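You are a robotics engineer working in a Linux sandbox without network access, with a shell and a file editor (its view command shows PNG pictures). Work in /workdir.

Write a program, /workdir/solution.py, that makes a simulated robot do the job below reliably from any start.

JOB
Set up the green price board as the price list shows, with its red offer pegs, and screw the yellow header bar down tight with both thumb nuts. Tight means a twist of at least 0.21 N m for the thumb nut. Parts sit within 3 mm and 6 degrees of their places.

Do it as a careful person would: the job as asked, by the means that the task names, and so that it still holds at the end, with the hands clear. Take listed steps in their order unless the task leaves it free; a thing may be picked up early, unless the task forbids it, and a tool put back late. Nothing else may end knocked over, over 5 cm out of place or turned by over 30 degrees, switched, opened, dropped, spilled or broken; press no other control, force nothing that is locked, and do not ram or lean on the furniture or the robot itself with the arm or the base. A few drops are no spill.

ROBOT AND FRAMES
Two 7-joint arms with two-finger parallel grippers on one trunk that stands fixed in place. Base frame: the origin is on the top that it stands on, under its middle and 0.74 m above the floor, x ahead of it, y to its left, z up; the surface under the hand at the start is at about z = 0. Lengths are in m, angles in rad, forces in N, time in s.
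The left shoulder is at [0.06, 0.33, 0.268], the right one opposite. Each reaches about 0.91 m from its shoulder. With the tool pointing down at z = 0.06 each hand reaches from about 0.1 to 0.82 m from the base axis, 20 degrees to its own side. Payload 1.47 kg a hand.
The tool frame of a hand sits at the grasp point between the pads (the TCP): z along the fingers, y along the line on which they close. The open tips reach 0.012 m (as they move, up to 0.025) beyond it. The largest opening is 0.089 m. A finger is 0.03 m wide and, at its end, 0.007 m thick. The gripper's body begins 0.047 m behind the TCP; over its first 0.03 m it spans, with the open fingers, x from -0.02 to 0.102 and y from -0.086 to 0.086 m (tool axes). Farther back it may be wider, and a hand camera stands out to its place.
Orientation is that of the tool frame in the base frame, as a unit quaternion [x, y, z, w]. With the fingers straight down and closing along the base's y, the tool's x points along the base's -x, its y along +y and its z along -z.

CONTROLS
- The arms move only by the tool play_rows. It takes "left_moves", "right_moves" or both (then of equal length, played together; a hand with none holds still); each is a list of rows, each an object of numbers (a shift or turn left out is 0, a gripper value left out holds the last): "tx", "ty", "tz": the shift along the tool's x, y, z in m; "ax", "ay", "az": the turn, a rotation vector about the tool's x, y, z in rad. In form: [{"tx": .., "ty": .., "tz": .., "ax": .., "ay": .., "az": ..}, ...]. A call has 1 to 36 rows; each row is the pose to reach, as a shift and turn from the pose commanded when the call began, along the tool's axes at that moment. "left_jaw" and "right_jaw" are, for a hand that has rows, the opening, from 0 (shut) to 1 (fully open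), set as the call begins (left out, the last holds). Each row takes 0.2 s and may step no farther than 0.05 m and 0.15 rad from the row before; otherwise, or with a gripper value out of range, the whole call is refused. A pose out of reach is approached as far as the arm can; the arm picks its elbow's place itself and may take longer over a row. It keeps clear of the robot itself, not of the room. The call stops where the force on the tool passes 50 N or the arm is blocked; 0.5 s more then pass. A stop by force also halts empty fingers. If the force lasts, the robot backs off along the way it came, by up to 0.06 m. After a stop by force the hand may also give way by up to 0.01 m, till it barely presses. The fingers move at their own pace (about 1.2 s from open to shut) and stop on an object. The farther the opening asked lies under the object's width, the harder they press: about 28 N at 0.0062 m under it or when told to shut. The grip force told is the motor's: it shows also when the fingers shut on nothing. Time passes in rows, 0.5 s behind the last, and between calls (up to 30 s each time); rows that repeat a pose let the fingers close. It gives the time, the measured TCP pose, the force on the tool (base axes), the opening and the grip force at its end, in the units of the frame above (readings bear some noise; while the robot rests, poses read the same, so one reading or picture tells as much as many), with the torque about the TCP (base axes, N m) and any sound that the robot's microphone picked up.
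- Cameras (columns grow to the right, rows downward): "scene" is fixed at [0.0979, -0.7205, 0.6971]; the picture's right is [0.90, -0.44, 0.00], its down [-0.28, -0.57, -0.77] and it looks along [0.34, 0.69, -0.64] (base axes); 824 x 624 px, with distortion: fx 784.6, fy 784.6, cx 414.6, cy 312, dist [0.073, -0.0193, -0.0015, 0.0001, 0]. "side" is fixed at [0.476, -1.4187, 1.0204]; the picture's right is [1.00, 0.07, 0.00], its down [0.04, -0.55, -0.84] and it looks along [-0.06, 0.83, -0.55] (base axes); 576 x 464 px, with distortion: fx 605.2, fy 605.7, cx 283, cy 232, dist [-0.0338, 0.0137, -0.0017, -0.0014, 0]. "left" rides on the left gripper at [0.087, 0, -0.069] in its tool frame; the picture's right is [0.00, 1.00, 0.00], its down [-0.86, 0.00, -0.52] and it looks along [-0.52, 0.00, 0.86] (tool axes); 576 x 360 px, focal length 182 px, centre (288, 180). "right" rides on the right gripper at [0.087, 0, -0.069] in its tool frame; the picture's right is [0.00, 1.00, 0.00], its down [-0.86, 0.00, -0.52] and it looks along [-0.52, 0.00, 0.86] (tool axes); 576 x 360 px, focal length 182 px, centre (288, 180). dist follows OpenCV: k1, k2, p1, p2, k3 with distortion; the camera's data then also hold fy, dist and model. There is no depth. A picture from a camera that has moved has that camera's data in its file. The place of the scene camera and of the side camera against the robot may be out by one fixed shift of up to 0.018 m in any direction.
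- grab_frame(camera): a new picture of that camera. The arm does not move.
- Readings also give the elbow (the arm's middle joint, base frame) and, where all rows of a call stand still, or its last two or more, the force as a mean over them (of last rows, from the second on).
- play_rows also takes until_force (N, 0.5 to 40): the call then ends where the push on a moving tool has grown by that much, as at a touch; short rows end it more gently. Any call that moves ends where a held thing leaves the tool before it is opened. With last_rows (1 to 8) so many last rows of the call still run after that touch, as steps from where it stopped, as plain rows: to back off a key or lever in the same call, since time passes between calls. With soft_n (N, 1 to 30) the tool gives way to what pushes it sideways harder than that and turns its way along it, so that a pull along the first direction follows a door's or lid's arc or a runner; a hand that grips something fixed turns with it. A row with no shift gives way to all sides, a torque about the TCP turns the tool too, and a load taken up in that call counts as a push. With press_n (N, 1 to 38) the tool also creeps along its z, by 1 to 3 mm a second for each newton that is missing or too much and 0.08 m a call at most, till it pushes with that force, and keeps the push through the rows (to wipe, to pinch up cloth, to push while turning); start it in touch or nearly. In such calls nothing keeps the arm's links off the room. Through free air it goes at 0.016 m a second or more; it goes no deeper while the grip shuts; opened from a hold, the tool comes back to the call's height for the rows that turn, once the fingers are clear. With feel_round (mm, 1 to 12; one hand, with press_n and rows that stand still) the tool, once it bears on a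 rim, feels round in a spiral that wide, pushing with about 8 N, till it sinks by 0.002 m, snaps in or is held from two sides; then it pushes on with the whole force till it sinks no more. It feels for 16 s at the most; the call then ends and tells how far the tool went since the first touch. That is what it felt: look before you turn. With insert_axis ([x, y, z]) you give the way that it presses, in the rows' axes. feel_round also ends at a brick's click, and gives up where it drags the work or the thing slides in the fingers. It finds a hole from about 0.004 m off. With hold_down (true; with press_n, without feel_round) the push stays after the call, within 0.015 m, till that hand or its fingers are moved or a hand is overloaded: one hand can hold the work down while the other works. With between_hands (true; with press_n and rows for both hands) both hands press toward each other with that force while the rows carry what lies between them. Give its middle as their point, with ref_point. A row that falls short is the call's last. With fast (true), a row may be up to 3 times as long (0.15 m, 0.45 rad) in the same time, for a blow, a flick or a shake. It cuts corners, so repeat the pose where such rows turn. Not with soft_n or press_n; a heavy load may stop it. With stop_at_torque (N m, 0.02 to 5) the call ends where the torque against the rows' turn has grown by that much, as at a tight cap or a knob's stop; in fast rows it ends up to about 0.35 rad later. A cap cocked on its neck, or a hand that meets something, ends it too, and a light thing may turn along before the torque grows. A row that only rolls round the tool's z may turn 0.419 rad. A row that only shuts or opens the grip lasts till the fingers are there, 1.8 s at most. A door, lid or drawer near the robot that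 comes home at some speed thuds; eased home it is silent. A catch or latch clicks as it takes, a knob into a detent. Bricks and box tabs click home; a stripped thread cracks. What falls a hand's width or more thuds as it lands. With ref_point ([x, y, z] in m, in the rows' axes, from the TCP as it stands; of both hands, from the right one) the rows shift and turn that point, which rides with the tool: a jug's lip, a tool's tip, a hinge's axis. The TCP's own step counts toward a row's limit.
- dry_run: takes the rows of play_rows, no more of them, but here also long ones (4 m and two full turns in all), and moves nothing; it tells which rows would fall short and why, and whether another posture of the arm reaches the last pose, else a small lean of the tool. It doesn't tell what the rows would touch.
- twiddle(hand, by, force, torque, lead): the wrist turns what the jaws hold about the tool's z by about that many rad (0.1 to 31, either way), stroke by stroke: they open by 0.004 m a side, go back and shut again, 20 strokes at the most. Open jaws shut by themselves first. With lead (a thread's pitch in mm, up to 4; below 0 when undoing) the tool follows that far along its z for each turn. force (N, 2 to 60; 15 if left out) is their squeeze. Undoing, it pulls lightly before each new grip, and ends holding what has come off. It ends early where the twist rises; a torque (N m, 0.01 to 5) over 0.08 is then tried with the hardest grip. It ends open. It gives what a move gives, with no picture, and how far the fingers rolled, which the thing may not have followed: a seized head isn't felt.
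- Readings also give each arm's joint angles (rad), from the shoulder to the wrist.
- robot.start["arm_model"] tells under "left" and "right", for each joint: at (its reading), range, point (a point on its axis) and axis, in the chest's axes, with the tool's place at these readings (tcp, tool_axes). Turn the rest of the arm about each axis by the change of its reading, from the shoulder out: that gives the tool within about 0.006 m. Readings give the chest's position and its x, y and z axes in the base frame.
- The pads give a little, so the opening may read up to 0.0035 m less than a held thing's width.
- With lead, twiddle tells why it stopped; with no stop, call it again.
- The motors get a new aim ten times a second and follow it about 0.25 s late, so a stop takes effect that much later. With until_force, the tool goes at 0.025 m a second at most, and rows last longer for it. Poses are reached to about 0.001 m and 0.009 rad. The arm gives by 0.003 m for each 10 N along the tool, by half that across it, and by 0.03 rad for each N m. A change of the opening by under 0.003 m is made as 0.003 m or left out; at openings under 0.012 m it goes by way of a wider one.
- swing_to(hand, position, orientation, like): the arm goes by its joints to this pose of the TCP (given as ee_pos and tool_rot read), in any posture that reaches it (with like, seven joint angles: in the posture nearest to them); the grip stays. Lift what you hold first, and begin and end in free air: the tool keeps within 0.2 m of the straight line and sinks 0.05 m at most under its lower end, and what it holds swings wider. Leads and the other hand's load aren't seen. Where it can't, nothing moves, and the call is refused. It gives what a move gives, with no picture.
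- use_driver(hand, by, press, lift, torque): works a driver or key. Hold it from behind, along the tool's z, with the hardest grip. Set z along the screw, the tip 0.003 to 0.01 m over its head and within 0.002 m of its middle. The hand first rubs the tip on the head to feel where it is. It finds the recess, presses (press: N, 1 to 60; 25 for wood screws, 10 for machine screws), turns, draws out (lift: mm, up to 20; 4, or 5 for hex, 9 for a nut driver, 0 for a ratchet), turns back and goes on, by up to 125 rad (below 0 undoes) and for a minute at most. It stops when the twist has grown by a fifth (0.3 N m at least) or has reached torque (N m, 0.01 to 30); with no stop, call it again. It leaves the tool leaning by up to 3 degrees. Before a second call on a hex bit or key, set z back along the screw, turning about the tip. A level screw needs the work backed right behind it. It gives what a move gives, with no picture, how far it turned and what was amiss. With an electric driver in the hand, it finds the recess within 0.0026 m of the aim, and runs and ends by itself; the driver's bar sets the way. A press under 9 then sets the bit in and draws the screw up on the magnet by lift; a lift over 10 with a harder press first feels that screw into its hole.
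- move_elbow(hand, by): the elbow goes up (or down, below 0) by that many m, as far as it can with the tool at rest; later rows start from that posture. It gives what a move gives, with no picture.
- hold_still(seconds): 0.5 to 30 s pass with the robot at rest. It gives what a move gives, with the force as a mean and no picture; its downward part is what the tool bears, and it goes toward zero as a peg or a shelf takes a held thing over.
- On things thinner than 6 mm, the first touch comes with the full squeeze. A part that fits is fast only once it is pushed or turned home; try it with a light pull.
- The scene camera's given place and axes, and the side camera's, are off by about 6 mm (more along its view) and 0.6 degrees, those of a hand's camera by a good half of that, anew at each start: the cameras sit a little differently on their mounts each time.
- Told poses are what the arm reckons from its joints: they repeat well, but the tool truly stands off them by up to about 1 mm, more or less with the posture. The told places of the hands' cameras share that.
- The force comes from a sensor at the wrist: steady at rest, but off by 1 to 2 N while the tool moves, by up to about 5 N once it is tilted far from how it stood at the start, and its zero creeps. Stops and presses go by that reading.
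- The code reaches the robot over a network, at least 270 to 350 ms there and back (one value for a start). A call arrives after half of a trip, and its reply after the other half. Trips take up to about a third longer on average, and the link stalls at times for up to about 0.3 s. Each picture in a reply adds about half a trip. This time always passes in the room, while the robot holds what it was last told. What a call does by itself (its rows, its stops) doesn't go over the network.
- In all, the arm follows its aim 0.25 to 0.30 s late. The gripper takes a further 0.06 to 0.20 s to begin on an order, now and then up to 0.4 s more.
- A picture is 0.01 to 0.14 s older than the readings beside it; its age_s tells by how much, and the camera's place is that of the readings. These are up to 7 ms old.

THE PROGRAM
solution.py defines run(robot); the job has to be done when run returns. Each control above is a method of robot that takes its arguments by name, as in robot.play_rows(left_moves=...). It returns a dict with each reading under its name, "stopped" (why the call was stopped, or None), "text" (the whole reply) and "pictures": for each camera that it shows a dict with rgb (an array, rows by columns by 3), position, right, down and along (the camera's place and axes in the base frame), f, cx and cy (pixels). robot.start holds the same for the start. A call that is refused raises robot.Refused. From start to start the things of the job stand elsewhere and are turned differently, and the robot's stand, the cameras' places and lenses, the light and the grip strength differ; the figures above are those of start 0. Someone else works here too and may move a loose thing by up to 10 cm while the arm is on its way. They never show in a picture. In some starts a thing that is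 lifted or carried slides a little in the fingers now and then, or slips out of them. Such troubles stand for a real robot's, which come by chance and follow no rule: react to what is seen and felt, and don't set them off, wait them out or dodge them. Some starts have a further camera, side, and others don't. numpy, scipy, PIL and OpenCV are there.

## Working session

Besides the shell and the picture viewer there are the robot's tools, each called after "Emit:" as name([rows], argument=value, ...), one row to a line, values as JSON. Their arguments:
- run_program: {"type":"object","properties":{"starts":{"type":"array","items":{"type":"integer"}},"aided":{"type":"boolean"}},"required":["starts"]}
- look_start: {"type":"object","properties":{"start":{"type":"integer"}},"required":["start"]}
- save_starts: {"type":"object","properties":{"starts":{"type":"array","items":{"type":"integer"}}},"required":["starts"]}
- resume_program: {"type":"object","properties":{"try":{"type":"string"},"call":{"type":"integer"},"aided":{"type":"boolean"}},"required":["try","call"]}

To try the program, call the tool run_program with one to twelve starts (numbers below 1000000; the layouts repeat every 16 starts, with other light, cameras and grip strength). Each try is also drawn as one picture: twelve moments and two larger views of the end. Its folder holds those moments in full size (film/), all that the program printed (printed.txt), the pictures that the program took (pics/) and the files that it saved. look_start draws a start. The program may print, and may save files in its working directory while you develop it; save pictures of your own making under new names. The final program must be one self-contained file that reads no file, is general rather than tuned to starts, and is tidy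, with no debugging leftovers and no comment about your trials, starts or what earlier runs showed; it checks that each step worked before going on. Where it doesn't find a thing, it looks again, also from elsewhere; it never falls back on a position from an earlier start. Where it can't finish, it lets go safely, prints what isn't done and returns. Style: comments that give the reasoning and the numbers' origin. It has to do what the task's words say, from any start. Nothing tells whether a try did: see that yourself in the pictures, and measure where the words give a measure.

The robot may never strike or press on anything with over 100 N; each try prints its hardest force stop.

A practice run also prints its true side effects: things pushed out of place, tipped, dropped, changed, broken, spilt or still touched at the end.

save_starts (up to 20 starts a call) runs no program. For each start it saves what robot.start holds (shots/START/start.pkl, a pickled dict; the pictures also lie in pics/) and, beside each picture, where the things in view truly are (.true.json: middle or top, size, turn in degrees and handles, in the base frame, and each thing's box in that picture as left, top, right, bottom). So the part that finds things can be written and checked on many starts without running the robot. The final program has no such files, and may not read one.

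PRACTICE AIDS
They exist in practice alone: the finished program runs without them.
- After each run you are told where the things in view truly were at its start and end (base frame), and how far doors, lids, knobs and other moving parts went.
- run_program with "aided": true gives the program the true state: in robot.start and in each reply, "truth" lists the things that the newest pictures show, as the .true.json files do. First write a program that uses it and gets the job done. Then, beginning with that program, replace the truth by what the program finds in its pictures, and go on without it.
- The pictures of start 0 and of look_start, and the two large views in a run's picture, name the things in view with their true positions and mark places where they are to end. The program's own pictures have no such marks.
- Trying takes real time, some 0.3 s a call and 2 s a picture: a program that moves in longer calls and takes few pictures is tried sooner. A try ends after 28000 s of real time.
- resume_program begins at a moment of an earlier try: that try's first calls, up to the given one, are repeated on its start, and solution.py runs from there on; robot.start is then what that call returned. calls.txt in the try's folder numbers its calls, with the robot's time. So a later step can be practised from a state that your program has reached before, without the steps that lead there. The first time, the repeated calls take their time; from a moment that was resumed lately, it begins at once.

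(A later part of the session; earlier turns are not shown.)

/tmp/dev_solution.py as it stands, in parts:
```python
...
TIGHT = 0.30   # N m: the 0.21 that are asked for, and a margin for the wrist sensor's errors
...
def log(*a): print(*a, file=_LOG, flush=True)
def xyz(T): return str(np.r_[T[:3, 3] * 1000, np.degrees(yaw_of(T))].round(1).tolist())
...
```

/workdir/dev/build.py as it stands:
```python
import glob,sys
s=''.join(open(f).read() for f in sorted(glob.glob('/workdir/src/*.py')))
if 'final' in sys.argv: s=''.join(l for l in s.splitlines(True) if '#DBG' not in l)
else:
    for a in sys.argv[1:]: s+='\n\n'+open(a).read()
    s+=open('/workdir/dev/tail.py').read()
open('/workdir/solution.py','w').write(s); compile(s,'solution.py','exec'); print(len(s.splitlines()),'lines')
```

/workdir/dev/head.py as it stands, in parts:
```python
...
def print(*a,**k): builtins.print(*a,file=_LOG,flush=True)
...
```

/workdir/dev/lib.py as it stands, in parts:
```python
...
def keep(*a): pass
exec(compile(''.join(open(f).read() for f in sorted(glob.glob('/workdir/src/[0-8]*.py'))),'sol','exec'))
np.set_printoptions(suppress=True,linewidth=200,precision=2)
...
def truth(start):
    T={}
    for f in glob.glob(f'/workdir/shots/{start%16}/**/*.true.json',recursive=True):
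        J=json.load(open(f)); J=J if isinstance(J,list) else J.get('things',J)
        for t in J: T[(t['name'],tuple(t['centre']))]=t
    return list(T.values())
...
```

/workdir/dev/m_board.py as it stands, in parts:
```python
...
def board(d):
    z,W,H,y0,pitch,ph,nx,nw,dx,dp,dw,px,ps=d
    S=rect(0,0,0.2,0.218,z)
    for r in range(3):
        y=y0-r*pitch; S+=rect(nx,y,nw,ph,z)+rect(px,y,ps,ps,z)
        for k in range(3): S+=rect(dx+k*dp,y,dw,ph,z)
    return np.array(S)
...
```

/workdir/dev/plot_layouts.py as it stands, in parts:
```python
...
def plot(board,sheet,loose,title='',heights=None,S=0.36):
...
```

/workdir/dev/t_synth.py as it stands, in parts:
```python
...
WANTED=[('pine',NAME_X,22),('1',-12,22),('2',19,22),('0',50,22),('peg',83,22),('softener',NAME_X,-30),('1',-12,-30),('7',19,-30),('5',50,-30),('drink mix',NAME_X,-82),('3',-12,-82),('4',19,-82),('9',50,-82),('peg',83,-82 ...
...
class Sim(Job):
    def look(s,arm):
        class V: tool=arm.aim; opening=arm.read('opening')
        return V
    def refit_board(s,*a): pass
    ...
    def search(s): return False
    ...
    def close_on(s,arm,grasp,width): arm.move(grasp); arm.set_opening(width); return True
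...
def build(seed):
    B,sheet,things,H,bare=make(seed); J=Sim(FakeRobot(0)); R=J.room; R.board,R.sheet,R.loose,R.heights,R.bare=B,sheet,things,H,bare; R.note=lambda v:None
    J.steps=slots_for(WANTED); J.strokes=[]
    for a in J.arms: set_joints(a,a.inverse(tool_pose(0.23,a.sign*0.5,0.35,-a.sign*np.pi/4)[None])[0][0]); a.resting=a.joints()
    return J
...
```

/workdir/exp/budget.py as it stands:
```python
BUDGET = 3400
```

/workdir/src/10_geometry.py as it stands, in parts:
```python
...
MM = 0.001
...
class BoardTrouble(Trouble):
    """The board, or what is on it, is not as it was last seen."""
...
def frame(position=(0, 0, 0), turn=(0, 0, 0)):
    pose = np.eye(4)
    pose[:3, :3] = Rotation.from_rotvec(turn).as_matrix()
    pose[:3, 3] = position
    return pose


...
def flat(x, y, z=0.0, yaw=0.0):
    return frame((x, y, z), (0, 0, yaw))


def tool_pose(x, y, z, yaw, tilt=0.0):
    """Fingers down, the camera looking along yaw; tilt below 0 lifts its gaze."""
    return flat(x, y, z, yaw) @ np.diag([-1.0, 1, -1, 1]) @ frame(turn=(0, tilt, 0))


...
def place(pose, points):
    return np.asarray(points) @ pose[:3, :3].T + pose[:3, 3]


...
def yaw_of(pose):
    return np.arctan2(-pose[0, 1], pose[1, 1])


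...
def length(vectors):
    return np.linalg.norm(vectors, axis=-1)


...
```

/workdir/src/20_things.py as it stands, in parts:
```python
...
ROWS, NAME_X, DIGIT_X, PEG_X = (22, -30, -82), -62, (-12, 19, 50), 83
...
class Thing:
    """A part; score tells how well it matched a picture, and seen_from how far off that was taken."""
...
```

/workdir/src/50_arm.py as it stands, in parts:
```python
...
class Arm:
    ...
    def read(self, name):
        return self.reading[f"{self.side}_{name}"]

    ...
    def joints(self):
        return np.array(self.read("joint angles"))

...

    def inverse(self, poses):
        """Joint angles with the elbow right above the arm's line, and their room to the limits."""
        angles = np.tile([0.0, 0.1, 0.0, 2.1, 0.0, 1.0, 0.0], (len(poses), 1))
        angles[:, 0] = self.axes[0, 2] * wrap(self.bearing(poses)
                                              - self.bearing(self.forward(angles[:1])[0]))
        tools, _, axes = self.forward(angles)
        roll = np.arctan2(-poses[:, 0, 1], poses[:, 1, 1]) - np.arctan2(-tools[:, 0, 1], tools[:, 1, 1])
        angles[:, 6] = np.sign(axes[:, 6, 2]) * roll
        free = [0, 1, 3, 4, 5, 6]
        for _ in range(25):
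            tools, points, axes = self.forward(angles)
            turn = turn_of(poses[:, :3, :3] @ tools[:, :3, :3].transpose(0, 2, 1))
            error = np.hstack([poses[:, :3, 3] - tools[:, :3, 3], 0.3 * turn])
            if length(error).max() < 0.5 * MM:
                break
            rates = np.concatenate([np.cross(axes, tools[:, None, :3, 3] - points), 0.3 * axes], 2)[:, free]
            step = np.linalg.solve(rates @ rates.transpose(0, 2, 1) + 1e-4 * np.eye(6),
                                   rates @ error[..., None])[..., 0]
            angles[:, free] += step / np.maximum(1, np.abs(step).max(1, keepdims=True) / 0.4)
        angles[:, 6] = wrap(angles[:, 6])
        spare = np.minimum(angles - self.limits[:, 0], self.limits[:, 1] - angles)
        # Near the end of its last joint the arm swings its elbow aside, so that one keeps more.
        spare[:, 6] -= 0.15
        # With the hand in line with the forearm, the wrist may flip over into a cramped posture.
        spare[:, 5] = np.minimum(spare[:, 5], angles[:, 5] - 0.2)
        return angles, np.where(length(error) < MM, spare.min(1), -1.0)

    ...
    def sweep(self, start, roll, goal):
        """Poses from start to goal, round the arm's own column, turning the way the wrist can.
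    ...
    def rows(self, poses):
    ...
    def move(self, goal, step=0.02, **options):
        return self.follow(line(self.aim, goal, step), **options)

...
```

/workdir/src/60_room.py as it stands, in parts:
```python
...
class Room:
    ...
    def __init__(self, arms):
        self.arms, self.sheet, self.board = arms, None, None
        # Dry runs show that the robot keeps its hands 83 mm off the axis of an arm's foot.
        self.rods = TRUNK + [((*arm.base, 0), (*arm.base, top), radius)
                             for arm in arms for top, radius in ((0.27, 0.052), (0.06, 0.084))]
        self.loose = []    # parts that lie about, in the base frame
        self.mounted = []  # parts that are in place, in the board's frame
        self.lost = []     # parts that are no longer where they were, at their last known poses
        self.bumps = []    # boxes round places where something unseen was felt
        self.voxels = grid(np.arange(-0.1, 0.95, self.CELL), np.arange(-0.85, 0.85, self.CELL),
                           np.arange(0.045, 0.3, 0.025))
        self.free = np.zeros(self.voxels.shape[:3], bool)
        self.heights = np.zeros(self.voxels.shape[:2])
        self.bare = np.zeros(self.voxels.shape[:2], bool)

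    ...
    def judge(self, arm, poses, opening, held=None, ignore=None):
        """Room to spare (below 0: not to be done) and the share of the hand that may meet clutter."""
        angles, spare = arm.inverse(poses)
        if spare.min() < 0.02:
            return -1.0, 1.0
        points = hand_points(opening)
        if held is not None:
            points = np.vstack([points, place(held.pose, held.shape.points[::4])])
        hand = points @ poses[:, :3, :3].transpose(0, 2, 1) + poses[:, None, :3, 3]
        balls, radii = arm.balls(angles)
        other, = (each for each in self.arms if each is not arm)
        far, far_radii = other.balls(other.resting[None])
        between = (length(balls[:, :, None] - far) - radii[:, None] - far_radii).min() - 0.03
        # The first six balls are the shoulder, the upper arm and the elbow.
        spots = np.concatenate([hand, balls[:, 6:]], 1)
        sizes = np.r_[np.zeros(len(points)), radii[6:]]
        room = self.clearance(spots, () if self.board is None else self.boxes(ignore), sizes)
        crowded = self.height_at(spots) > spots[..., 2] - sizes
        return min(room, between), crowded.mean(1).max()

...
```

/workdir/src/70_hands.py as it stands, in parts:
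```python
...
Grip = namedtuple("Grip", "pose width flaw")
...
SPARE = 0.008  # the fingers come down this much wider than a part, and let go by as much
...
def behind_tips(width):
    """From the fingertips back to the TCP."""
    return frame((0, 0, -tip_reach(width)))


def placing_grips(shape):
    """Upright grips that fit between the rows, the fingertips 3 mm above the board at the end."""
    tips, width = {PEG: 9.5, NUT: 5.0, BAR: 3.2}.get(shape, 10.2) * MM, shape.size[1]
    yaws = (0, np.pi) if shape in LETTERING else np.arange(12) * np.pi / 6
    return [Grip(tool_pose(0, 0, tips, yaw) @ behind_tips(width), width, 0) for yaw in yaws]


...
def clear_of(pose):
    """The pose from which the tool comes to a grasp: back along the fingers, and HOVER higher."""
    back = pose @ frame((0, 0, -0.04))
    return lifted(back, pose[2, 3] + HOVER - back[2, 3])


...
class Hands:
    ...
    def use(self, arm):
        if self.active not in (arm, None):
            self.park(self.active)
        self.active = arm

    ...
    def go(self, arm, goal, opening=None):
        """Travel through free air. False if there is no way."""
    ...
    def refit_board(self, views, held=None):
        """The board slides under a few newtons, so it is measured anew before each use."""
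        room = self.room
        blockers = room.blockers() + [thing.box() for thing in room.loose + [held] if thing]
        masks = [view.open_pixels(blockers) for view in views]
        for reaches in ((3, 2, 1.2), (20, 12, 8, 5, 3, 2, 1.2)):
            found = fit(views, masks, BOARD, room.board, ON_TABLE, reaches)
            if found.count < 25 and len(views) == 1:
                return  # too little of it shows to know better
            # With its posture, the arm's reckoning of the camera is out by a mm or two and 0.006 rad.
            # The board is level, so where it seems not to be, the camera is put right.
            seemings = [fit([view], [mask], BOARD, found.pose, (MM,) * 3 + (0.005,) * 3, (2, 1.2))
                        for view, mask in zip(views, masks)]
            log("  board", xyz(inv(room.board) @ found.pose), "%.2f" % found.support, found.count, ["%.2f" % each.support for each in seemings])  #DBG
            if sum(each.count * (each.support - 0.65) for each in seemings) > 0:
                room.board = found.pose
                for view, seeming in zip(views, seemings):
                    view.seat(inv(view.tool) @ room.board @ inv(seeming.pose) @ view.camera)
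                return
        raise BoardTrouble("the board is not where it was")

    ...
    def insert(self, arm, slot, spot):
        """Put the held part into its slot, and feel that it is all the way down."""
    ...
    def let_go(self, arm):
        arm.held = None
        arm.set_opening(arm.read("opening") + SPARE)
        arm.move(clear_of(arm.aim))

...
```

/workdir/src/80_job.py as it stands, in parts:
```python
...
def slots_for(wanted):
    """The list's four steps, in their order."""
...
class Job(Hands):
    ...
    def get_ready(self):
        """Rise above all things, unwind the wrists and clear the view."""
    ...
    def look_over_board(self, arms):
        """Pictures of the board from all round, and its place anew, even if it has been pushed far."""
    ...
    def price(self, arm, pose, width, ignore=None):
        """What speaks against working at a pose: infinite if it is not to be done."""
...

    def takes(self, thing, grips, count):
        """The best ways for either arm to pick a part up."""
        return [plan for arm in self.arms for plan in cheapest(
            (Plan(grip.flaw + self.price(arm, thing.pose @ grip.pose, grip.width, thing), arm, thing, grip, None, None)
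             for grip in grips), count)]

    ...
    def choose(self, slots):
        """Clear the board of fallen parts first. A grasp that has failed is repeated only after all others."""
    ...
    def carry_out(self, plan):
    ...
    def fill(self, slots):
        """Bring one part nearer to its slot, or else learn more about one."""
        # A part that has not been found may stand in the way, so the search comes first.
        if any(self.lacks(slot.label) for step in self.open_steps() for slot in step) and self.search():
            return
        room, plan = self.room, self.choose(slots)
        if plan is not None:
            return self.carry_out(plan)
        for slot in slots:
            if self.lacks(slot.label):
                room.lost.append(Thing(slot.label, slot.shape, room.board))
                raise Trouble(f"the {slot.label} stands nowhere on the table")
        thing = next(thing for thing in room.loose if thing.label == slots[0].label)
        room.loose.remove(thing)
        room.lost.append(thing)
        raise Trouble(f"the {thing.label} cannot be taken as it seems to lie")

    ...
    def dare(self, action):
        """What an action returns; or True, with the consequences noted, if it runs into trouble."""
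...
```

```bash
cd /workdir; export OMP_NUM_THREADS=1 OPENBLAS_NUM_THREADS=1; (timeout 3000 python dev/t_synth.py 42 110 > /tmp/s1.txt 2>&1 &); timeout -s INT 150 python dev/t_synth.py 1 2 v 2>&1 | cut -c1-200 | tail -50
```

```text
plan 1 left [ 480.94  227.76    0.   -103.96] grip [ 0.    0.   34.97 -0.  ] -1.00 to [-12.  22.  11.  -0.] 17.5 t 0.0 
  crowded 11 20
  close look True [0. 0. 0. 0.]
  crowded 1 4
  press [ 0.  0.  0. -0.] [0. 0. 0.]
plan drink mix left [ 172.36   -1.46    0.   -116.41] grip [  0.    -0.    30.71 -90.  ] -1.00 to [ 332.    2.    0. -135.] 0.9 t 0.0 SHIFT 1.0>1.0
  close look True [ 0. -0.  0. -0.]
  set down [ 0. -0. -0. -0.]
plan drink mix left [ 332.    2.    0. -135.] grip [  0.    -0.    30.71 -90.  ] -1.00 to [ 380.  -46.    0. -135.] 0.7 t 0.0 SHIFT 1.0>1.0
  close look True [ 0.  0.  0. -0.]
  set down [ 0.  0.  0. -0.]
plan drink mix left [ 380.  -46.    0. -135.] grip [  0.    -0.    30.71 -90.  ] -1.00 to [ 332.    2.    0. -135.] 0.7 t 0.0 SHIFT 1.0>1.0
  close look True [ 0.  0.  0. -0.]
  set down [-0.  0.  0. -0.]
plan drink mix left [ 332.    2.    0. -135.] grip [  0.    -0.    30.71 -90.  ] -1.00 to [ 380.  -46.    0. -135.] 0.7 t 0.0 SHIFT 1.0>1.0
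  close look True [ 0.  0.  0. -0.]
  set down [ 0.  0.  0. -0.]
plan drink mix left [ 380.  -46.    0. -135.] grip [  0.    -0.    30.71 -90.  ] -1.00 to [ 332.    2.    0. -135.] 0.7 t 0.0 SHIFT 1.0>1.0
  close look True [ 0.  0.  0. -0.]
  set down [-0.  0.  0. -0.]
Traceback (most recent call last):
  File "/workdir/dev/t_synth.py", line 69, in <module>
    for seed in range(int(sys.argv[1]),int(sys.argv[2])): simulate(seed,len(sys.argv)>3)
                                                          ~~~~~~~~^^^^^^^^^^^^^^^^^^^^^^
  File "/workdir/dev/t_synth.py", line 63, in simulate
    if J.troubles>5 or not J.dare(J.advance): break
                           ~~~~~~^^^^^^^^^^^
  File "sol", line 2085, in dare
  File "sol", line 2077, in advance
  File "sol", line 2049, in fill
  File "sol", line 1965, in choose
  File "sol", line 1725, in cheapest
  File "sol", line 1725, in <genexpr>
  File "sol", line 1965, in <genexpr>
  File "sol", line 1919, in placing_plans
  File "sol", line 1911, in takes
  File "sol", line 1725, in cheapest
  File "sol", line 1725, in <genexpr>
  File "sol", line 1912, in <genexpr>
  File "sol", line 1898, in price
  File "sol", line 1281, in judge
  File "sol", line 994, in inverse
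  File "sol", line 68, in turn_of
    def __init__(s,start): s.start=pickle.load(open(f'/workdir/shots/{start%16}/start.pkl','rb'))
           ^^^^^^^^^^^^^^^^^^^^^^^^^^^^^^^^^^^^^^^
  File "scipy/spatial/transform/_rotation.pyx", line 1141, in scipy.spatial.transform._rotation.Rotation.from_matrix
KeyboardInterrupt
```

```bash
cd /workdir; cat /tmp/s1.txt; python - <<'EOF'
import sys; sys.path.insert(0,"/workdir/dev")
from t_synth import *
J=build(1); R=J.room; print(xyz(R.board),xyz(R.sheet))
R.loose=[]
for slot in J.steps[0]:
    out=[]
    for arm in J.arms:
        for g in placing_grips(slot.shape):
            P=R.board@slot.spot@g.pose
            out.append('%.4f'%R.judge(arm,np.array([clear_of(P),P]),g.width+SPARE)[0])
    print(slot.label,xyz(R.board@slot.spot),out)
J=build(1); R=J.room
cv2.imwrite('/workdir/view/a.png',plot(R.board,R.sheet,[(x.label,x.pose) for x in R.loose],'',R.heights,.7))
EOF
```

```text
42 OK  [] shifts 4 strokes [5.5, 5.2] [] 0 66s
43 OK  [] shifts 2 strokes [5.4, 5.5] [] 0 49s
[331.89 229.94   0.   -79.72] [526.17 205.29   1.   -88.57]
pine [342.47 294.87  11.   -79.72] ['0.0028', '0.0028', '0.0028', '0.0028']
1 [351.4  245.68  11.   -79.72] ['0.0028', '0.0028', '0.0028', '0.0028']
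2 [356.93 215.18  11.   -79.72] ['0.0028', '0.0028', '0.0028', '0.0028']
0 [362.46 184.67  11.   -79.72] ['0.0028', '0.0028', '0.0028', '0.0028']
softener [291.31 285.59  11.   -79.72] ['0.0028', '0.0028', '-0.0020', '-0.0021']
1 [300.23 236.4   11.   -79.72] ['0.0028', '0.0028', '0.0028', '0.0028']
7 [305.76 205.89  11.   -79.72] ['0.0028', '0.0028', '0.0028', '0.0028']
5 [311.3  175.39  11.   -79.72] ['0.0028', '0.0028', '0.0028', '0.0028']
drink mix [240.14 276.31  11.   -79.72] ['-1.0000', '-1.0000', '-0.0333', '-0.0334']
3 [249.07 227.11  11.   -79.72] ['0.0028', '0.0028', '0.0028', '0.0028']
4 [254.6  196.61  11.   -79.72] ['0.0028', '0.0028', '0.0028', '0.0028']
9 [260.13 166.11  11.   -79.72] ['0.0028', '0.0028', '0.0028', '0.0028']
```

View /workdir/view/a.png

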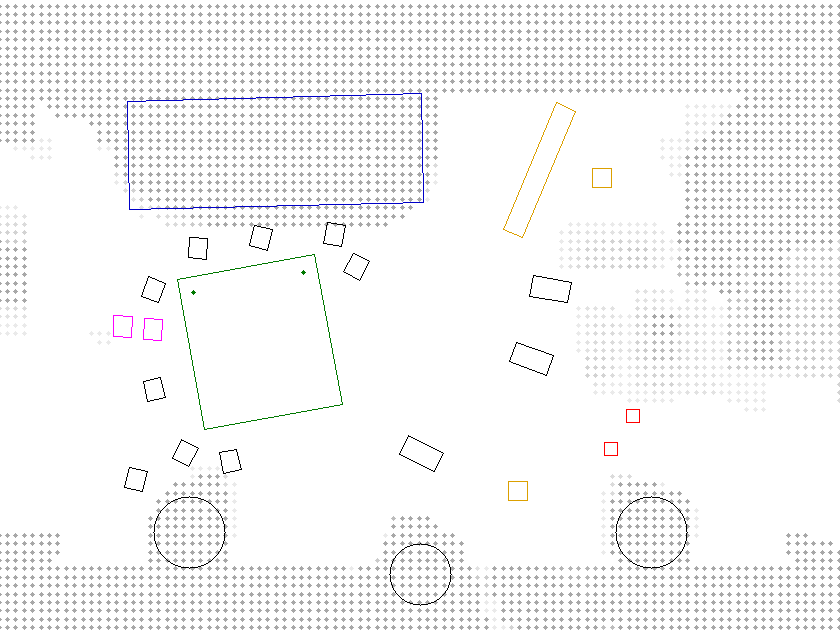

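```bash
cd /workdir; cat /tmp/s1.txt; python - <<'EOF'
import sys; sys.path.insert(0,"/workdir/dev")
from t_synth import *
J=build(1); R=J.room; R.loose=[]; a=J.arms[0]; print(a.limits.T)
for z in (.046,.07,.09,.111):
    P=np.array([tool_pose(.06+r,.33-.0,z,0.) for r in np.arange(.1,.24,.01)])
    q,sp=a.inverse(P); print(z,sp); 
print(q[[3,6,9]])
for tilt in (.06,.1,.15,.26):
    P=np.array([tool_pose(.06+r,.33-.0,.111,np.pi,-tilt) for r in np.arange(.1,.24,.01)]); P2=np.array([tool_pose(.06+r,.33-.0,.111,1.5)@frame(turn=(tilt,0,0)) for r in np.arange(.1,.24,.01)]);P3=np.array([tool_pose(.06+r,.33-.0,.111,1.5)@frame(turn=(-tilt,0,0)) for r in np.arange(.1,.24,.01)])
    print(tilt,a.inverse(P2)[1],a.inverse(P3)[1])
EOF
ls runs | grep 030; tail -30 runs/030*/printed.txt | cut -c1-250
```

```text
42 OK  [] shifts 4 strokes [5.5, 5.2] [] 0 66s
43 OK  [] shifts 2 strokes [5.4, 5.5] [] 0 49s
[[-3.05 -2.02 -3.05 -0.05 -3.05 -1.66 -3.05]
 [ 3.05  2.06  3.05  3.16  3.05  3.11  3.05]]
0.046 [-1.   -1.   -1.   -0.3  -0.25 -0.24 -0.24 -0.24 -0.24 -0.24 -0.24 -0.24 -0.24 -0.24]
0.07 [-0.61 -0.3  -0.27 -0.24 -0.24 -0.24 -0.24 -0.24 -0.24 -0.24 -0.24 -0.24 -0.24 -0.24]
0.09 [-0.24 -0.24 -0.24 -0.24 -0.24 -0.24 -0.24 -0.24 -0.24 -0.24 -0.24 -0.24 -0.24 -0.24]
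0.111 [-0.24 -0.24 -0.24 -0.24 -0.24 -0.24 -0.24 -0.24 -0.24 -0.24 -0.24 -0.24 -0.24 -0.24]
[[-0.   -1.6   0.    3.26  0.    1.48  3.14]
 [-0.   -1.27  0.    3.2   0.    1.21  3.14]
 [-0.   -1.    0.    3.12  0.    1.02  3.14]]
0.06 [-0.19 -0.17 -0.16 -0.15 -0.13 -0.11 -0.09 -0.06 -0.04 -0.01  0.01  0.04  0.07  0.1 ] [-0.12 -0.1  -0.08 -0.06 -0.04 -0.02  0.01  0.03  0.06  0.09  0.11  0.14  0.17  0.2 ]
0.1 [-0.35 -0.22 -0.18 -0.17 -0.16 -0.14 -0.12 -0.1  -0.07 -0.05 -0.02  0.01  0.04  0.06] [-0.09 -0.07 -0.06 -0.03 -0.01  0.01  0.04  0.06  0.09  0.12  0.15  0.17  0.2   0.23]
0.15 [-0.57 -0.45 -0.31 -0.21 -0.2  -0.18 -0.16 -0.14 -0.11 -0.09 -0.06 -0.04 -0.01  0.02] [-0.06 -0.04 -0.02  0.    0.02  0.05  0.08  0.1   0.13  0.16  0.19  0.21  0.24  0.27]
0.26 [-0.98 -0.97 -0.91 -0.81 -0.66 -0.46 -0.26 -0.24 -0.22 -0.19 -0.16 -0.14 -0.11 -0.08] [0.   0.03 0.05 0.08 0.1  0.13 0.16 0.19 0.21 0.24 0.27 0.3  0.33 0.36]
030_start11
```

```bash
cd /workdir; pkill -f t_synth; python - <<'EOF'
s=open('/workdir/dev/t_synth.py').read()
s=s.replace("        if J.troubles>5 or not J.dare(J.advance): break\n","""        if J.troubles>3 or not J.dare(J.advance): break
        P=[l for l in logs if l.startswith('plan ')][-3:]
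        if len(P)==3 and all('SHIFT' in l for l in P) and len({l.split(' [')[0].rsplit(' ',1)[0] for l in P})==1: logs.append('TROUBLE loop'); break
""")
open('/workdir/dev/t_synth.py','w').write(s)
EOF
export OMP_NUM_THREADS=1 OPENBLAS_NUM_THREADS=1; (timeout 3000 python dev/t_synth.py 1 30 > /tmp/s0.txt 2>&1 &) ; (timeout 3000 python dev/t_synth.py 44 74 > /tmp/s1.txt 2>&1 &); sleep 570; cat /tmp/s0.txt /tmp/s1.txt
```

```text
1 FAIL ['2', '7', 'drink mix', '3'] shifts 3 strokes [] ['loop'] 0 74s
2 OK  [] shifts 4 strokes [5.4, 5.4] [] 0 41s
3 FAIL ['peg', 'bar', 'nut', 'nut'] shifts 6 strokes [] ['loop'] 0 123s
4 OK  [] shifts 3 strokes [5.4, 3.8] [] 0 43s
5 OK  [] shifts 2 strokes [3.4, 5.4] [] 0 58s
6 OK  [] shifts 5 strokes [5.4, 5.4] [] 0 114s
7 OK  [] shifts 4 strokes [5.5, 5.4] [] 0 67s
44 OK  [] shifts 6 strokes [5.5, 5.4] [] 0 86s
45 OK  [] shifts 4 strokes [5.4, 5.5] [] 0 64s
46 OK  [] shifts 5 strokes [5.4, 5.4] [] 0 87s
47 OK  [] shifts 3 strokes [5.5, 4.9] [] 0 51s
48 OK  [] shifts 2 strokes [5.4, 5.4] [] 0 56s
49 OK  [] shifts 5 strokes [5.4, 5.5] [] 0 113s
50 OK  [] shifts 4 strokes [5.4, 5.4] [] 0 56s
```

```bash
sleep 575; cat /tmp/s0.txt /tmp/s1.txt | grep -v "^[0-9]* OK  \[\] .* \[\] 0"; cat /tmp/s0.txt /tmp/s1.txt | wc -l
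```

```text
1 FAIL ['2', '7', 'drink mix', '3'] shifts 3 strokes [] ['loop'] 0 74s
3 FAIL ['peg', 'bar', 'nut', 'nut'] shifts 6 strokes [] ['loop'] 0 123s
11 FAIL ['nut'] shifts 8 strokes [5.4] ['loop'] 0 162s
12 FAIL ['2', 'drink mix', '3', '9'] shifts 3 strokes [] ['loop'] 0 59s
53 FAIL ['nut'] shifts 7 strokes [5.4] ['loop'] 0 135s
55 OK  [] shifts 6 strokes [5.4, 4.0] ['Blocked the fingers do not fit round the 5 '] 1 72s
28
```

```bash
cd /workdir; python - <<'EOF'
import cv2,numpy as np,glob
f=sorted(glob.glob('view/syn*.png')); ims=[cv2.imread(x) for x in f]; ims+=[np.full_like(ims[0],255)]*(-len(ims)%3)
cv2.imwrite('view/a.png',np.vstack([np.hstack(ims[i:i+3]) for i in range(0,len(ims),3)]))
EOF
python - <<'EOF'
import sys; sys.path.insert(0,"/workdir/dev")
from t_synth import *
for seed in (3,11,12,53):
    J=build(seed); R=J.room; print(seed,xyz(R.board),xyz(R.sheet))
    R.loose=[]
    for slot in sum(J.steps,[]):
        out=[]
        R.mounted=[Thing(s.label,s.shape,s.spot) for s in sum(J.steps,[])[:sum(J.steps,[]).index(slot)]] if 0 else []
        for arm in J.arms:
            out.append(max(R.judge(arm,np.array([clear_of(P),P]),g.width+SPARE)[0] for g in placing_grips(slot.shape) for P in [R.board@slot.spot@g.pose]))
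        if max(out)<0.001: print('  ',slot.label,xyz(R.board@slot.spot),np.array(out)*1000)
EOF
```

```text
3 [ 263.7  -105.8     0.    -88.12] [525.22 -29.13   1.34 -89.95]
   peg [ 184.48 -191.45   11.    -88.12] [  -18.32 -1000.  ]
11 [270.57 112.84   0.    79.2 ] [512.92  72.05   1.08 -89.12]
   nut [200.11 207.73  37.5   79.2 ] [-1000.     -18.81]
12 [290.13 193.98   0.   -97.35] [527.67 162.59   0.93 -89.55]
   drink mix [216.74 265.96  11.   -97.35] [-1000.    -37.5]
   3 [210.34 216.37  11.   -97.35] [-1000.    -15.3]
   4 [206.38 185.63  11.   -97.35] [-1000.       0.77]
53 [251.78  95.74   0.     9.93] [529.7  119.94   0.79 -89.88]
   nut [157.98 167.65  37.5    9.93] [-1000.   -12.]
```

View /workdir/view/a.png

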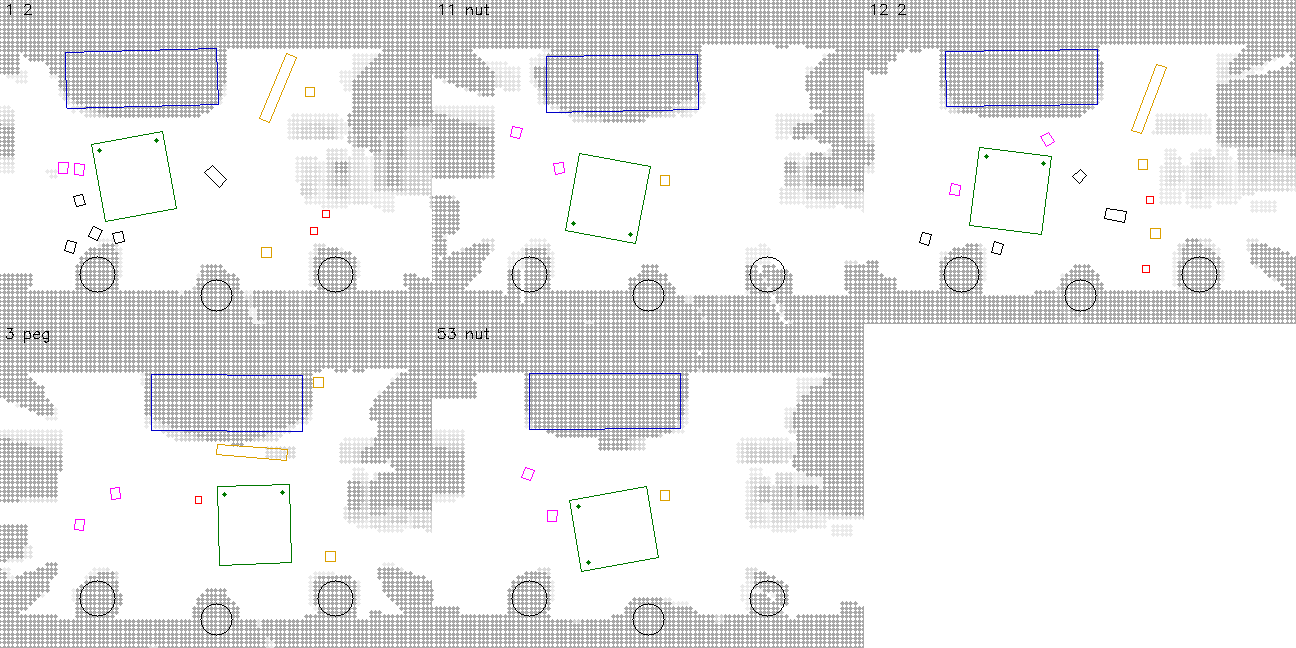

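```bash
cd /workdir; cat /tmp/s0.txt /tmp/s1.txt | grep -v "^[0-9]* OK  \[\] .* \[\] 0"; cat /tmp/s0.txt /tmp/s1.txt | wc -l; python - <<'EOF'
import sys; sys.path.insert(0,"/workdir/dev")
from t_synth import *
S=np.array([s.spot[:3,3] for s in sum(slots_for(WANTED),[])])
def near(B): return min(length(place(B,S)[:,:2]-(.06,y)).min() for y in(.33,-.33))
Bs=[]
for k in range(16):
    t=[t for t in truth(k) if 'board' in t['name']][0]; Bs.append([*t['centre'][:2],np.radians(t['yaw'])])
Bs=np.array(Bs); print(np.c_[Bs[:,:2]*1000,np.degrees(Bs[:,2]),[near(flat(x,y,0,w))*1000 for x,y,w in Bs],[min(length(b[:2]-(.06,y)) for y in (.33,-.33))*1000 for b in Bs]].round())
g=np.random.default_rng(0); D=[]
for _ in range(4000):
    x,y,w=[Bs[g.integers(16),k] for k in range(3)]
    D.append(near(flat(x+g.normal()*.015,y+g.normal()*.025,0,w+g.normal()*.1)))
D=np.array(D); print([(d,(D<d).mean()) for d in(.2,.19,.175,.16,.14)])
EOF
```

```text
1 FAIL ['2', '7', 'drink mix', '3'] shifts 3 strokes [] ['loop'] 0 74s
3 FAIL ['peg', 'bar', 'nut', 'nut'] shifts 6 strokes [] ['loop'] 0 123s
11 FAIL ['nut'] shifts 8 strokes [5.4] ['loop'] 0 162s
12 FAIL ['2', 'drink mix', '3', '9'] shifts 3 strokes [] ['loop'] 0 59s
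53 FAIL ['nut'] shifts 7 strokes [5.4] ['loop'] 0 135s
55 OK  [] shifts 6 strokes [5.4, 4.0] ['Blocked the fingers do not fit round the 5 '] 1 72s
30
[[ 387.   27.   83.  329.  446.]
 [ 348.  188.  -90.  221.  321.]
 [ 402.   13. -171.  351.  466.]
 [ 256.   15.  -78.  280.  371.]
 [ 309.   -1.  -89.  297.  413.]
 [ 396.    5.  -89.  358.  467.]
 [ 392.   37.  -87.  341.  443.]
 [ 398.  -87.  -85.  305.  416.]
 [ 286.   22.    5.  267.  382.]
 [ 286.  130.  -79.  205.  302.]
 [ 346.  -56.  -93.  279.  396.]
 [ 314.  120.   79.  217.  330.]
 [ 350.   20.   93.  308.  424.]
 [ 351.  173.   -6.  229.  331.]
 [ 391.   -5.  -93.  347.  464.]
 [ 379.   25. -170.  327.  441.]]
[(0.2, np.float64(0.06225)), (0.19, np.float64(0.05)), (0.175, np.float64(0.03225)), (0.16, np.float64(0.0175)), (0.14, np.float64(0.0055))]
```

```bash
cd /workdir; pkill -f t_synth; cat > exp/probe2.py <<'EOF'
BUDGET = 1500
def run(robot):
    import re
    J = Job(robot); J.get_ready()
    for arm in J.arms:
        other, = (a for a in J.arms if a is not arm)
        for park in ((0.23, 0.5), (0.1, 0.57), (0.3, 0.38)):
            ok = J.go(other, tool_pose(park[0], other.sign * park[1], 0.35, -other.sign * np.pi / 4)); other.resting = other.joints()
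            J.go(arm, tool_pose(0.3, 0, 0.33, -arm.sign * np.pi / 2))
            log(arm.side, 'park', park, ok, other.joints())
            for b in (15, 40, 65):
                out = []
                for head in (0, 90, 180, 270):
                    d = np.array([np.cos(np.radians(b)), -other.sign * np.sin(np.radians(b))]); rs = np.arange(0.26, 0.1, -0.008)
                    yaw = -arm.sign * np.pi / 2 + np.radians(head) + 0.5 * arm.sign * (head == 180)
                    P = np.array([tool_pose(*(other.base + r * d), 0.06, yaw) for r in rs])
                    lead = arm.sweep(arm.aim, arm.joints()[6], P[0]); lead = lead[np.linspace(0, len(lead) - 1, 6).round().astype(int)]
                    t = robot.dry_run(**{arm.side + '_moves': arm.rows(np.vstack([lead, P]))})['text']
                    m = re.search(r'\(row (\d+): ([^;]*);', t)
                    k = int(m.group(1)) - 7 if m else len(rs)
                    rooms = [J.room.judge(arm, p[None], 0.038)[0] for p in P]
                    mine = next((r for r, q in zip(rs, rooms) if q < 0), 0)
                    out.append('%d:%s(%s) mine %.0f at %.0f' % (head, '%.0f' % (rs[k] * 1000) if 0 <= k < len(rs) else k, m.group(2)[-9:] if m else '', mine * 1000, 1000 * rooms[min(max(k, 0), len(rs) - 1)]))
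                log('  ', b, ' | '.join(out))
        J.park(other); J.park(arm)
        # the near arm
        for z in (0.045, 0.06, 0.125):
            d = np.array([np.cos(.6), -arm.sign * np.sin(.6)]); rs = np.arange(0.22, 0.14, -0.004)
            P = np.array([tool_pose(*(arm.base + r * d), z, -arm.sign * np.pi / 2) for r in rs])
            t = robot.dry_run(**{arm.side + '_moves': arm.rows(P)})['text']; m = re.search(r'\(row (\d+): ([^;]*);', t)
            log('near', z, m and (rs[int(m.group(1)) - 1], m.group(2)), np.round(arm.inverse(P)[1], 3).tolist())
EOF
python dev/build.py exp/probe2.py
```

```text
2181 lines
```

Emit:
run_program(starts=[3])

```text
start 3: the program ran to its end; ended at 149 s after 147 calls; force stops 0; side effects: none; picture: runs/032_start3/film.png
truly, at the start (base frame, m): price board middle [0.256, 0.015, 0.023], turned -78.0 degrees; pine name block middle [0.338, -0.153, 0.016], turned -74.0 degrees; number one block middle [0.403, 0.258, 0.016], turned -56.0 degrees; number two block middle [0.123, 0.233, 0.016], turned -47.0 degrees; number zero block middle [0.456, 0.116, 0.016], turned -100.0 degrees; offer peg middle [0.239, -0.258, 0.012], turned -106.0 degrees; softener name block middle [0.427, -0.129, 0.016], turned -95.0 degrees; number one block middle [0.334, 0.167, 0.016], turned -81.0 degrees; number seven block middle [0.215, 0.165, 0.016], turned -87.0 degrees; number five block middle [0.483, 0.164, 0.016], turned -87.0 degrees; drink mix name block middle [0.199, -0.164, 0.016], turned -108.0 degrees; number three block middle [0.46, 0.217, 0.016], turned -79.0 degrees; number four block middle [0.424, 0.164, 0.016], turned -109.0 degrees; number nine block middle [0.249, 0.277, 0.016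], turned -112.0 degrees; offer peg middle [0.412, -0.199, 0.012], turned 13.0 degrees; header bar middle [0.484, -0.199, 0.006], turned -90.0 degrees
truly, at the end (base frame, m): price board middle [0.256, 0.015, 0.023], turned -78.0 degrees; pine name block middle [0.338, -0.153, 0.016], turned -74.0 degrees; number one block middle [0.403, 0.258, 0.016], turned -56.0 degrees; number two block middle [0.123, 0.233, 0.016], turned -47.0 degrees; number zero block middle [0.456, 0.116, 0.016], turned -100.0 degrees; offer peg middle [0.239, -0.258, 0.012], turned -106.0 degrees; softener name block middle [0.427, -0.129, 0.016], turned -95.0 degrees; number one block middle [0.334, 0.167, 0.016], turned -81.0 degrees; number seven block middle [0.215, 0.165, 0.016], turned -87.0 degrees; number five block middle [0.483, 0.164, 0.016], turned -87.0 degrees; drink mix name block middle [0.199, -0.164, 0.016], turned -108.0 degrees; number three block middle [0.46, 0.217, 0.016], turned -79.0 degrees; number four block middle [0.424, 0.164, 0.016], turned -109.0 degrees; number nine block middle [0.249, 0.277, 0.016], turned -112.0 degrees; offer peg middle [0.412, -0.199, 0.012], turned 13.0 degrees; header bar middle [0.484, -0.199, 0.006], turned -90.0 degrees
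```

```bash
cd /workdir; python dev/build.py exp/budget.py; cat runs/032*/log.txt | cut -c1-260
```

```text
2151 lines
left park (0.23, 0.5) True [-0.8 -0.8 -0.   2.3 -0.   1.6  1.6]
   15 0:164(other arm) mine 228 at -1000 | 90:172(ot's body) mine 228 at -42 | 180:148(other arm) mine 228 at -57 | 270:156(other arm) mine 228 at -52
   40 0:172(other arm) mine 204 at -1000 | 90:172(other arm) mine 204 at -32 | 180:172(other arm) mine 204 at -32 | 270:172(other arm) mine 204 at -32
   65 0:180(other arm) mine 260 at -1000 | 90:180(other arm) mine 196 at -18 | 180:180(other arm) mine 196 at -18 | 270:180(other arm) mine 196 at -18
left park (0.1, 0.57) True [-1.  -0.8 -0.3  2.3 -0.2  1.6  1.2]
   15 0:172(other arm) mine 228 at -40 | 90:172(ot's body) mine 228 at -40 | 180:164(other arm) mine 228 at -45 | 270:164(other arm) mine 228 at -44
   40 0:172(other arm) mine 204 at -1000 | 90:172(other arm) mine 204 at -32 | 180:172(other arm) mine 204 at -32 | 270:172(other arm) mine 204 at -32
   65 0:188(other arm) mine 260 at -1000 | 90:188(other arm) mine 188 at -2 | 180:188(other arm) mine 188 at -2 | 270:188(other arm) mine 188 at -2
left park (0.3, 0.38) True [-0.3 -0.8  0.   2.3  0.   1.6  2.1]
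   15 0:148(ot's body) mine 204 at -1000 | 90:172(ot's body) mine 204 at -28 | 180:148(ot's body) mine 204 at -47 | 270:124(ot's body) mine 204 at -64
   40 0:148(other arm) mine 180 at -1000 | 90:140(other arm) mine 180 at -44 | 180:148(other arm) mine 180 at -37 | 270:140(other arm) mine 180 at -44
   65 0:164(other arm) mine 260 at -1000 | 90:172(other arm) mine 196 at -31 | 180:172(other arm) mine 196 at -31 | 270:172(other arm) mine 196 at -31
near 0.045 (np.float64(0.16399999999999995), 'joint 2, 4 at its end (1 is at the shoulder)') [0.041, 0.027, 0.014, 0.0, -0.013, -0.027, -0.04, -0.054, -0.068, -0.082, -0.096, -0.11, -0.124, -0.139, -0.154, -0.168, -0.184, -0.199, -0.216, -0.233]
near 0.06 (np.float64(0.15999999999999995), 'joint 2, 4 at its end (1 is at the shoulder)') [0.052, 0.038, 0.025, 0.012, -0.001, -0.014, -0.027, -0.041, -0.054, -0.067, -0.08, -0.094, -0.107, -0.121, -0.135, -0.148, -0.162, -0.176, -0.191, -0.205]
near 0.125 None [0.147, 0.136, 0.126, 0.115, 0.104, 0.094, 0.084, 0.074, 0.064, 0.054, 0.044, 0.034, 0.025, 0.016, 0.007, -0.002, -0.01, -0.019, -0.027, -0.035]
right park (0.23, 0.5) True [-0.7 -0.8 -0.   2.4 -0.   1.6  1.6]
   15 0:156(other arm) mine 220 at -1000 | 90:148(other arm) mine 220 at -57 | 180:148(other arm) mine 220 at -57 | 270:164(ot's body) mine 220 at -47
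   40 0:164(other arm) mine 196 at -1000 | 90:172(other arm) mine 196 at -31 | 180:172(other arm) mine 196 at -31 | 270:172(other arm) mine 196 at -31
   65 0:180(other arm) mine 260 at -1000 | 90:180(other arm) mine 196 at -20 | 180:180(other arm) mine 196 at -20 | 270:180(other arm) mine 196 at -20
right park (0.1, 0.57) True [-0.9 -0.8 -0.3  2.3 -0.2  1.6  1.2]
   15 0:164(other arm) mine 228 at -1000 | 90:164(other arm) mine 228 at -45 | 180:164(other arm) mine 228 at -45 | 270:164(other arm) mine 228 at -45
   40 0:172(other arm) mine 204 at -1000 | 90:172(other arm) mine 204 at -32 | 180:172(other arm) mine 204 at -32 | 270:172(other arm) mine 204 at -32
   65 0:180(other arm) mine 260 at -1000 | 90:180(other arm) mine 188 at -11 | 180:180(other arm) mine 188 at -11 | 270:180(other arm) mine 188 at -11
right park (0.3, 0.38) True [-0.7 -0.8  0.3  2.3  0.2  1.6  1.9]
   15 0:156(other arm) mine 220 at -1000 | 90:148(other arm) mine 220 at -57 | 180:148(other arm) mine 220 at -57 | 270:172(ot's body) mine 220 at -41
   40 0:164(other arm) mine 196 at -1000 | 90:164(other arm) mine 196 at -38 | 180:172(other arm) mine 196 at -30 | 270:164(other arm) mine 196 at -38
   65 0:172(other arm) mine 260 at -1000 | 90:172(other arm) mine 196 at -30 | 180:172(other arm) mine 196 at -30 | 270:172(other arm) mine 196 at -30
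near 0.045 (np.float64(0.16399999999999995), 'joint 2, 4 at its end (1 is at the shoulder)') [0.041, 0.027, 0.014, 0.001, -0.013, -0.027, -0.04, -0.054, -0.068, -0.082, -0.096, -0.11, -0.124, -0.139, -0.153, -0.168, -0.184, -0.199, -0.215, -0.232]
near 0.06 (np.float64(0.15999999999999995), 'joint 2, 4 at its end (1 is at the shoulder)') [0.052, 0.039, 0.025, 0.012, -0.001, -0.014, -0.027, -0.04, -0.054, -0.067, -0.08, -0.094, -0.107, -0.121, -0.134, -0.148, -0.162, -0.176, -0.191, -0.205]
near 0.125 None [0.147, 0.136, 0.126, 0.115, 0.104, 0.094, 0.084, 0.074, 0.064, 0.054, 0.044, 0.035, 0.025, 0.016, 0.007, -0.002, -0.01, -0.019, -0.027, -0.034]
real 118 cpu 12
```

```bash
cd /workdir; rm -rf dev/src_bak_0430; cp -r src dev/src_bak_0430; cat > dev/ed.py <<'EOF'
def sub(f,a,b,n=1):
    p='/workdir/src/'+f; import glob; p,=glob.glob(p+'*.py'); s=open(p).read(); assert s.count(a)==n,(f,a,s.count(a)); open(p,'w').write(s.replace(a,b))
EOF
python - <<'EOF'
import sys; sys.path.insert(0,'/workdir/dev')
from ed import sub
sub('50','def inverse(self, poses):','def inverse(self, poses, overbend=0.0):')
sub('50','''        # Near the end of its last joint''','''        spare[:, 3] += overbend
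        # Near the end of its last joint''')
sub('60','''        # Dry runs show that the robot keeps its hands 83 mm off the axis of an arm's foot.
''','''        # The robot's own check keeps a hand 83 mm off the axis of an arm's foot.
''')
sub('60','''        self.bumps = []    # boxes round places where something unseen was felt
''','''        self.bumps = []    # boxes round places where something unseen was felt
        self.tight = False  # the work lies so near to an arm's column that the usual margins must go
''')
sub('60','''        angles, spare = arm.inverse(poses)
        if spare.min() < 0.02:''','''        # Both margins are the robot's own affair, and it is asked before each move. By swinging its
        # elbow aside it comes as near to its column as if the elbow bent 0.14 rad farther.
        overbend, apart = (0.14, -0.005) if self.tight else (0.0, 0.03)
        angles, spare = arm.inverse(poses, overbend)
        if spare.min() < 0.02:''')
sub('60','far_radii).min() - 0.03','far_radii).min() - apart')
sub('80','''    def takes(self, thing, grips, count):''','''    def within_reach(self, slot):
        return any(self.price(arm, self.room.board @ slot.spot @ grip.pose, grip.width) < np.inf
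                   for grip in placing_grips(slot.shape) for arm in self.arms)

    def takes(self, thing, grips, count):''')
sub('80','''        room, plan = self.room, self.choose(slots)
        if plan is not None:
            return self.carry_out(plan)
        for slot in slots:
''','''        room = self.room
        for room.tight in (False, True):
            reached = list(filter(self.within_reach, slots))
            if len(reached) == len(slots):
                break
        if room.tight: log("  TIGHT", len(reached), len(slots))  #DBG
        plan = self.choose(reached)
        if plan is not None:
            return self.carry_out(plan)
        if not reached:
            raise BoardTrouble(f"neither hand gets to the place of the {slots[0].label}")
        for slot in reached:
''')
sub('80','if thing.label == slots[0].label)','if thing.label == reached[0].label)')
EOF
export OMP_NUM_THREADS=1 OPENBLAS_NUM_THREADS=1; (for s in 1 3 11; do timeout 280 python dev/t_synth.py $s $((s+1)); done > /tmp/s0.txt 2>&1 &) ; for s in 12 53; do timeout 280 python dev/t_synth.py $s $((s+1)); done; sleep 60; cat /tmp/s0.txt
```

```text
12 FAIL ['drink mix', 'peg', 'peg', 'bar'] shifts 3 strokes [] ['BoardTrouble neither hand gets to the place of the drink mix ', 'BoardTrouble neither hand gets to the place of the drink mix None'] 4 45s
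53 OK  [] shifts 4 strokes [5.4, 5.4] [] 0 70s
1 OK  [] shifts 6 strokes [4.5, 5.1] [] 0 111s
3 OK  [] shifts 5 strokes [5.4, 5.5] [] 0 55s
```

```bash
cd /workdir; python - <<'EOF'
import sys; sys.path.insert(0,'/workdir/dev')
from ed import sub
sub('60','0.14 rad farther','0.16 rad farther'); sub('60','(0.14, -0.005)','(0.16, -0.005)')
sub('80','''        for room.tight in (False, True):
            reached = list(filter(self.within_reach, slots))
            if len(reached) == len(slots):
                break
''','''        room.tight = False  # the margins are given up only if a slot is out of reach with them
        room.tight = not all(map(self.within_reach, slots))
        reached = list(filter(self.within_reach, slots))
''')
EOF
cat > exp/drag.py <<'EOF'
BUDGET = 3400
_survey = Job.survey
def _drag(self):
    _survey(self); room = self.room
    shift = np.array((-0.038, 0, 0) if yaw_of(room.board) > 0 else (-0.02, 0.015, 0))
    grips = [Grip(tool_pose(NAME_X * MM, -4 * MM, 13.5 * MM, w) @ behind_tips(0.0208), 0.0208, 0) for w in (0, np.pi)]
    cost, k, g = min((self.room.judge(a, np.array([clear_of(room.board @ g.pose)]), .03)[0] < 0 or .1 * abs(a.inverse((room.board @ g.pose)[None])[0][0, 6]), k, i) for k, a in enumerate(self.arms) for i, g in enumerate(grips))
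    arm, P = self.arms[k], room.board @ grips[g].pose
    self.use(arm); assert self.go(arm, clear_of(P), 0.03); self.refit_board([self.look(arm)]); P = room.board @ grips[g].pose
    arm.move(clear_of(P)); assert self.close_on(arm, P, 0.0208)
    arm.move(frame(shift) @ P, 0.005); log('drag force', arm.read('force')); self.let_go(arm)
    room.board = frame(shift) @ room.board; self.look_over_board(None); log('dragged', xyz(room.board))
Job.survey = _drag
EOF
python dev/build.py exp/drag.py
```

```text
2179 lines
```

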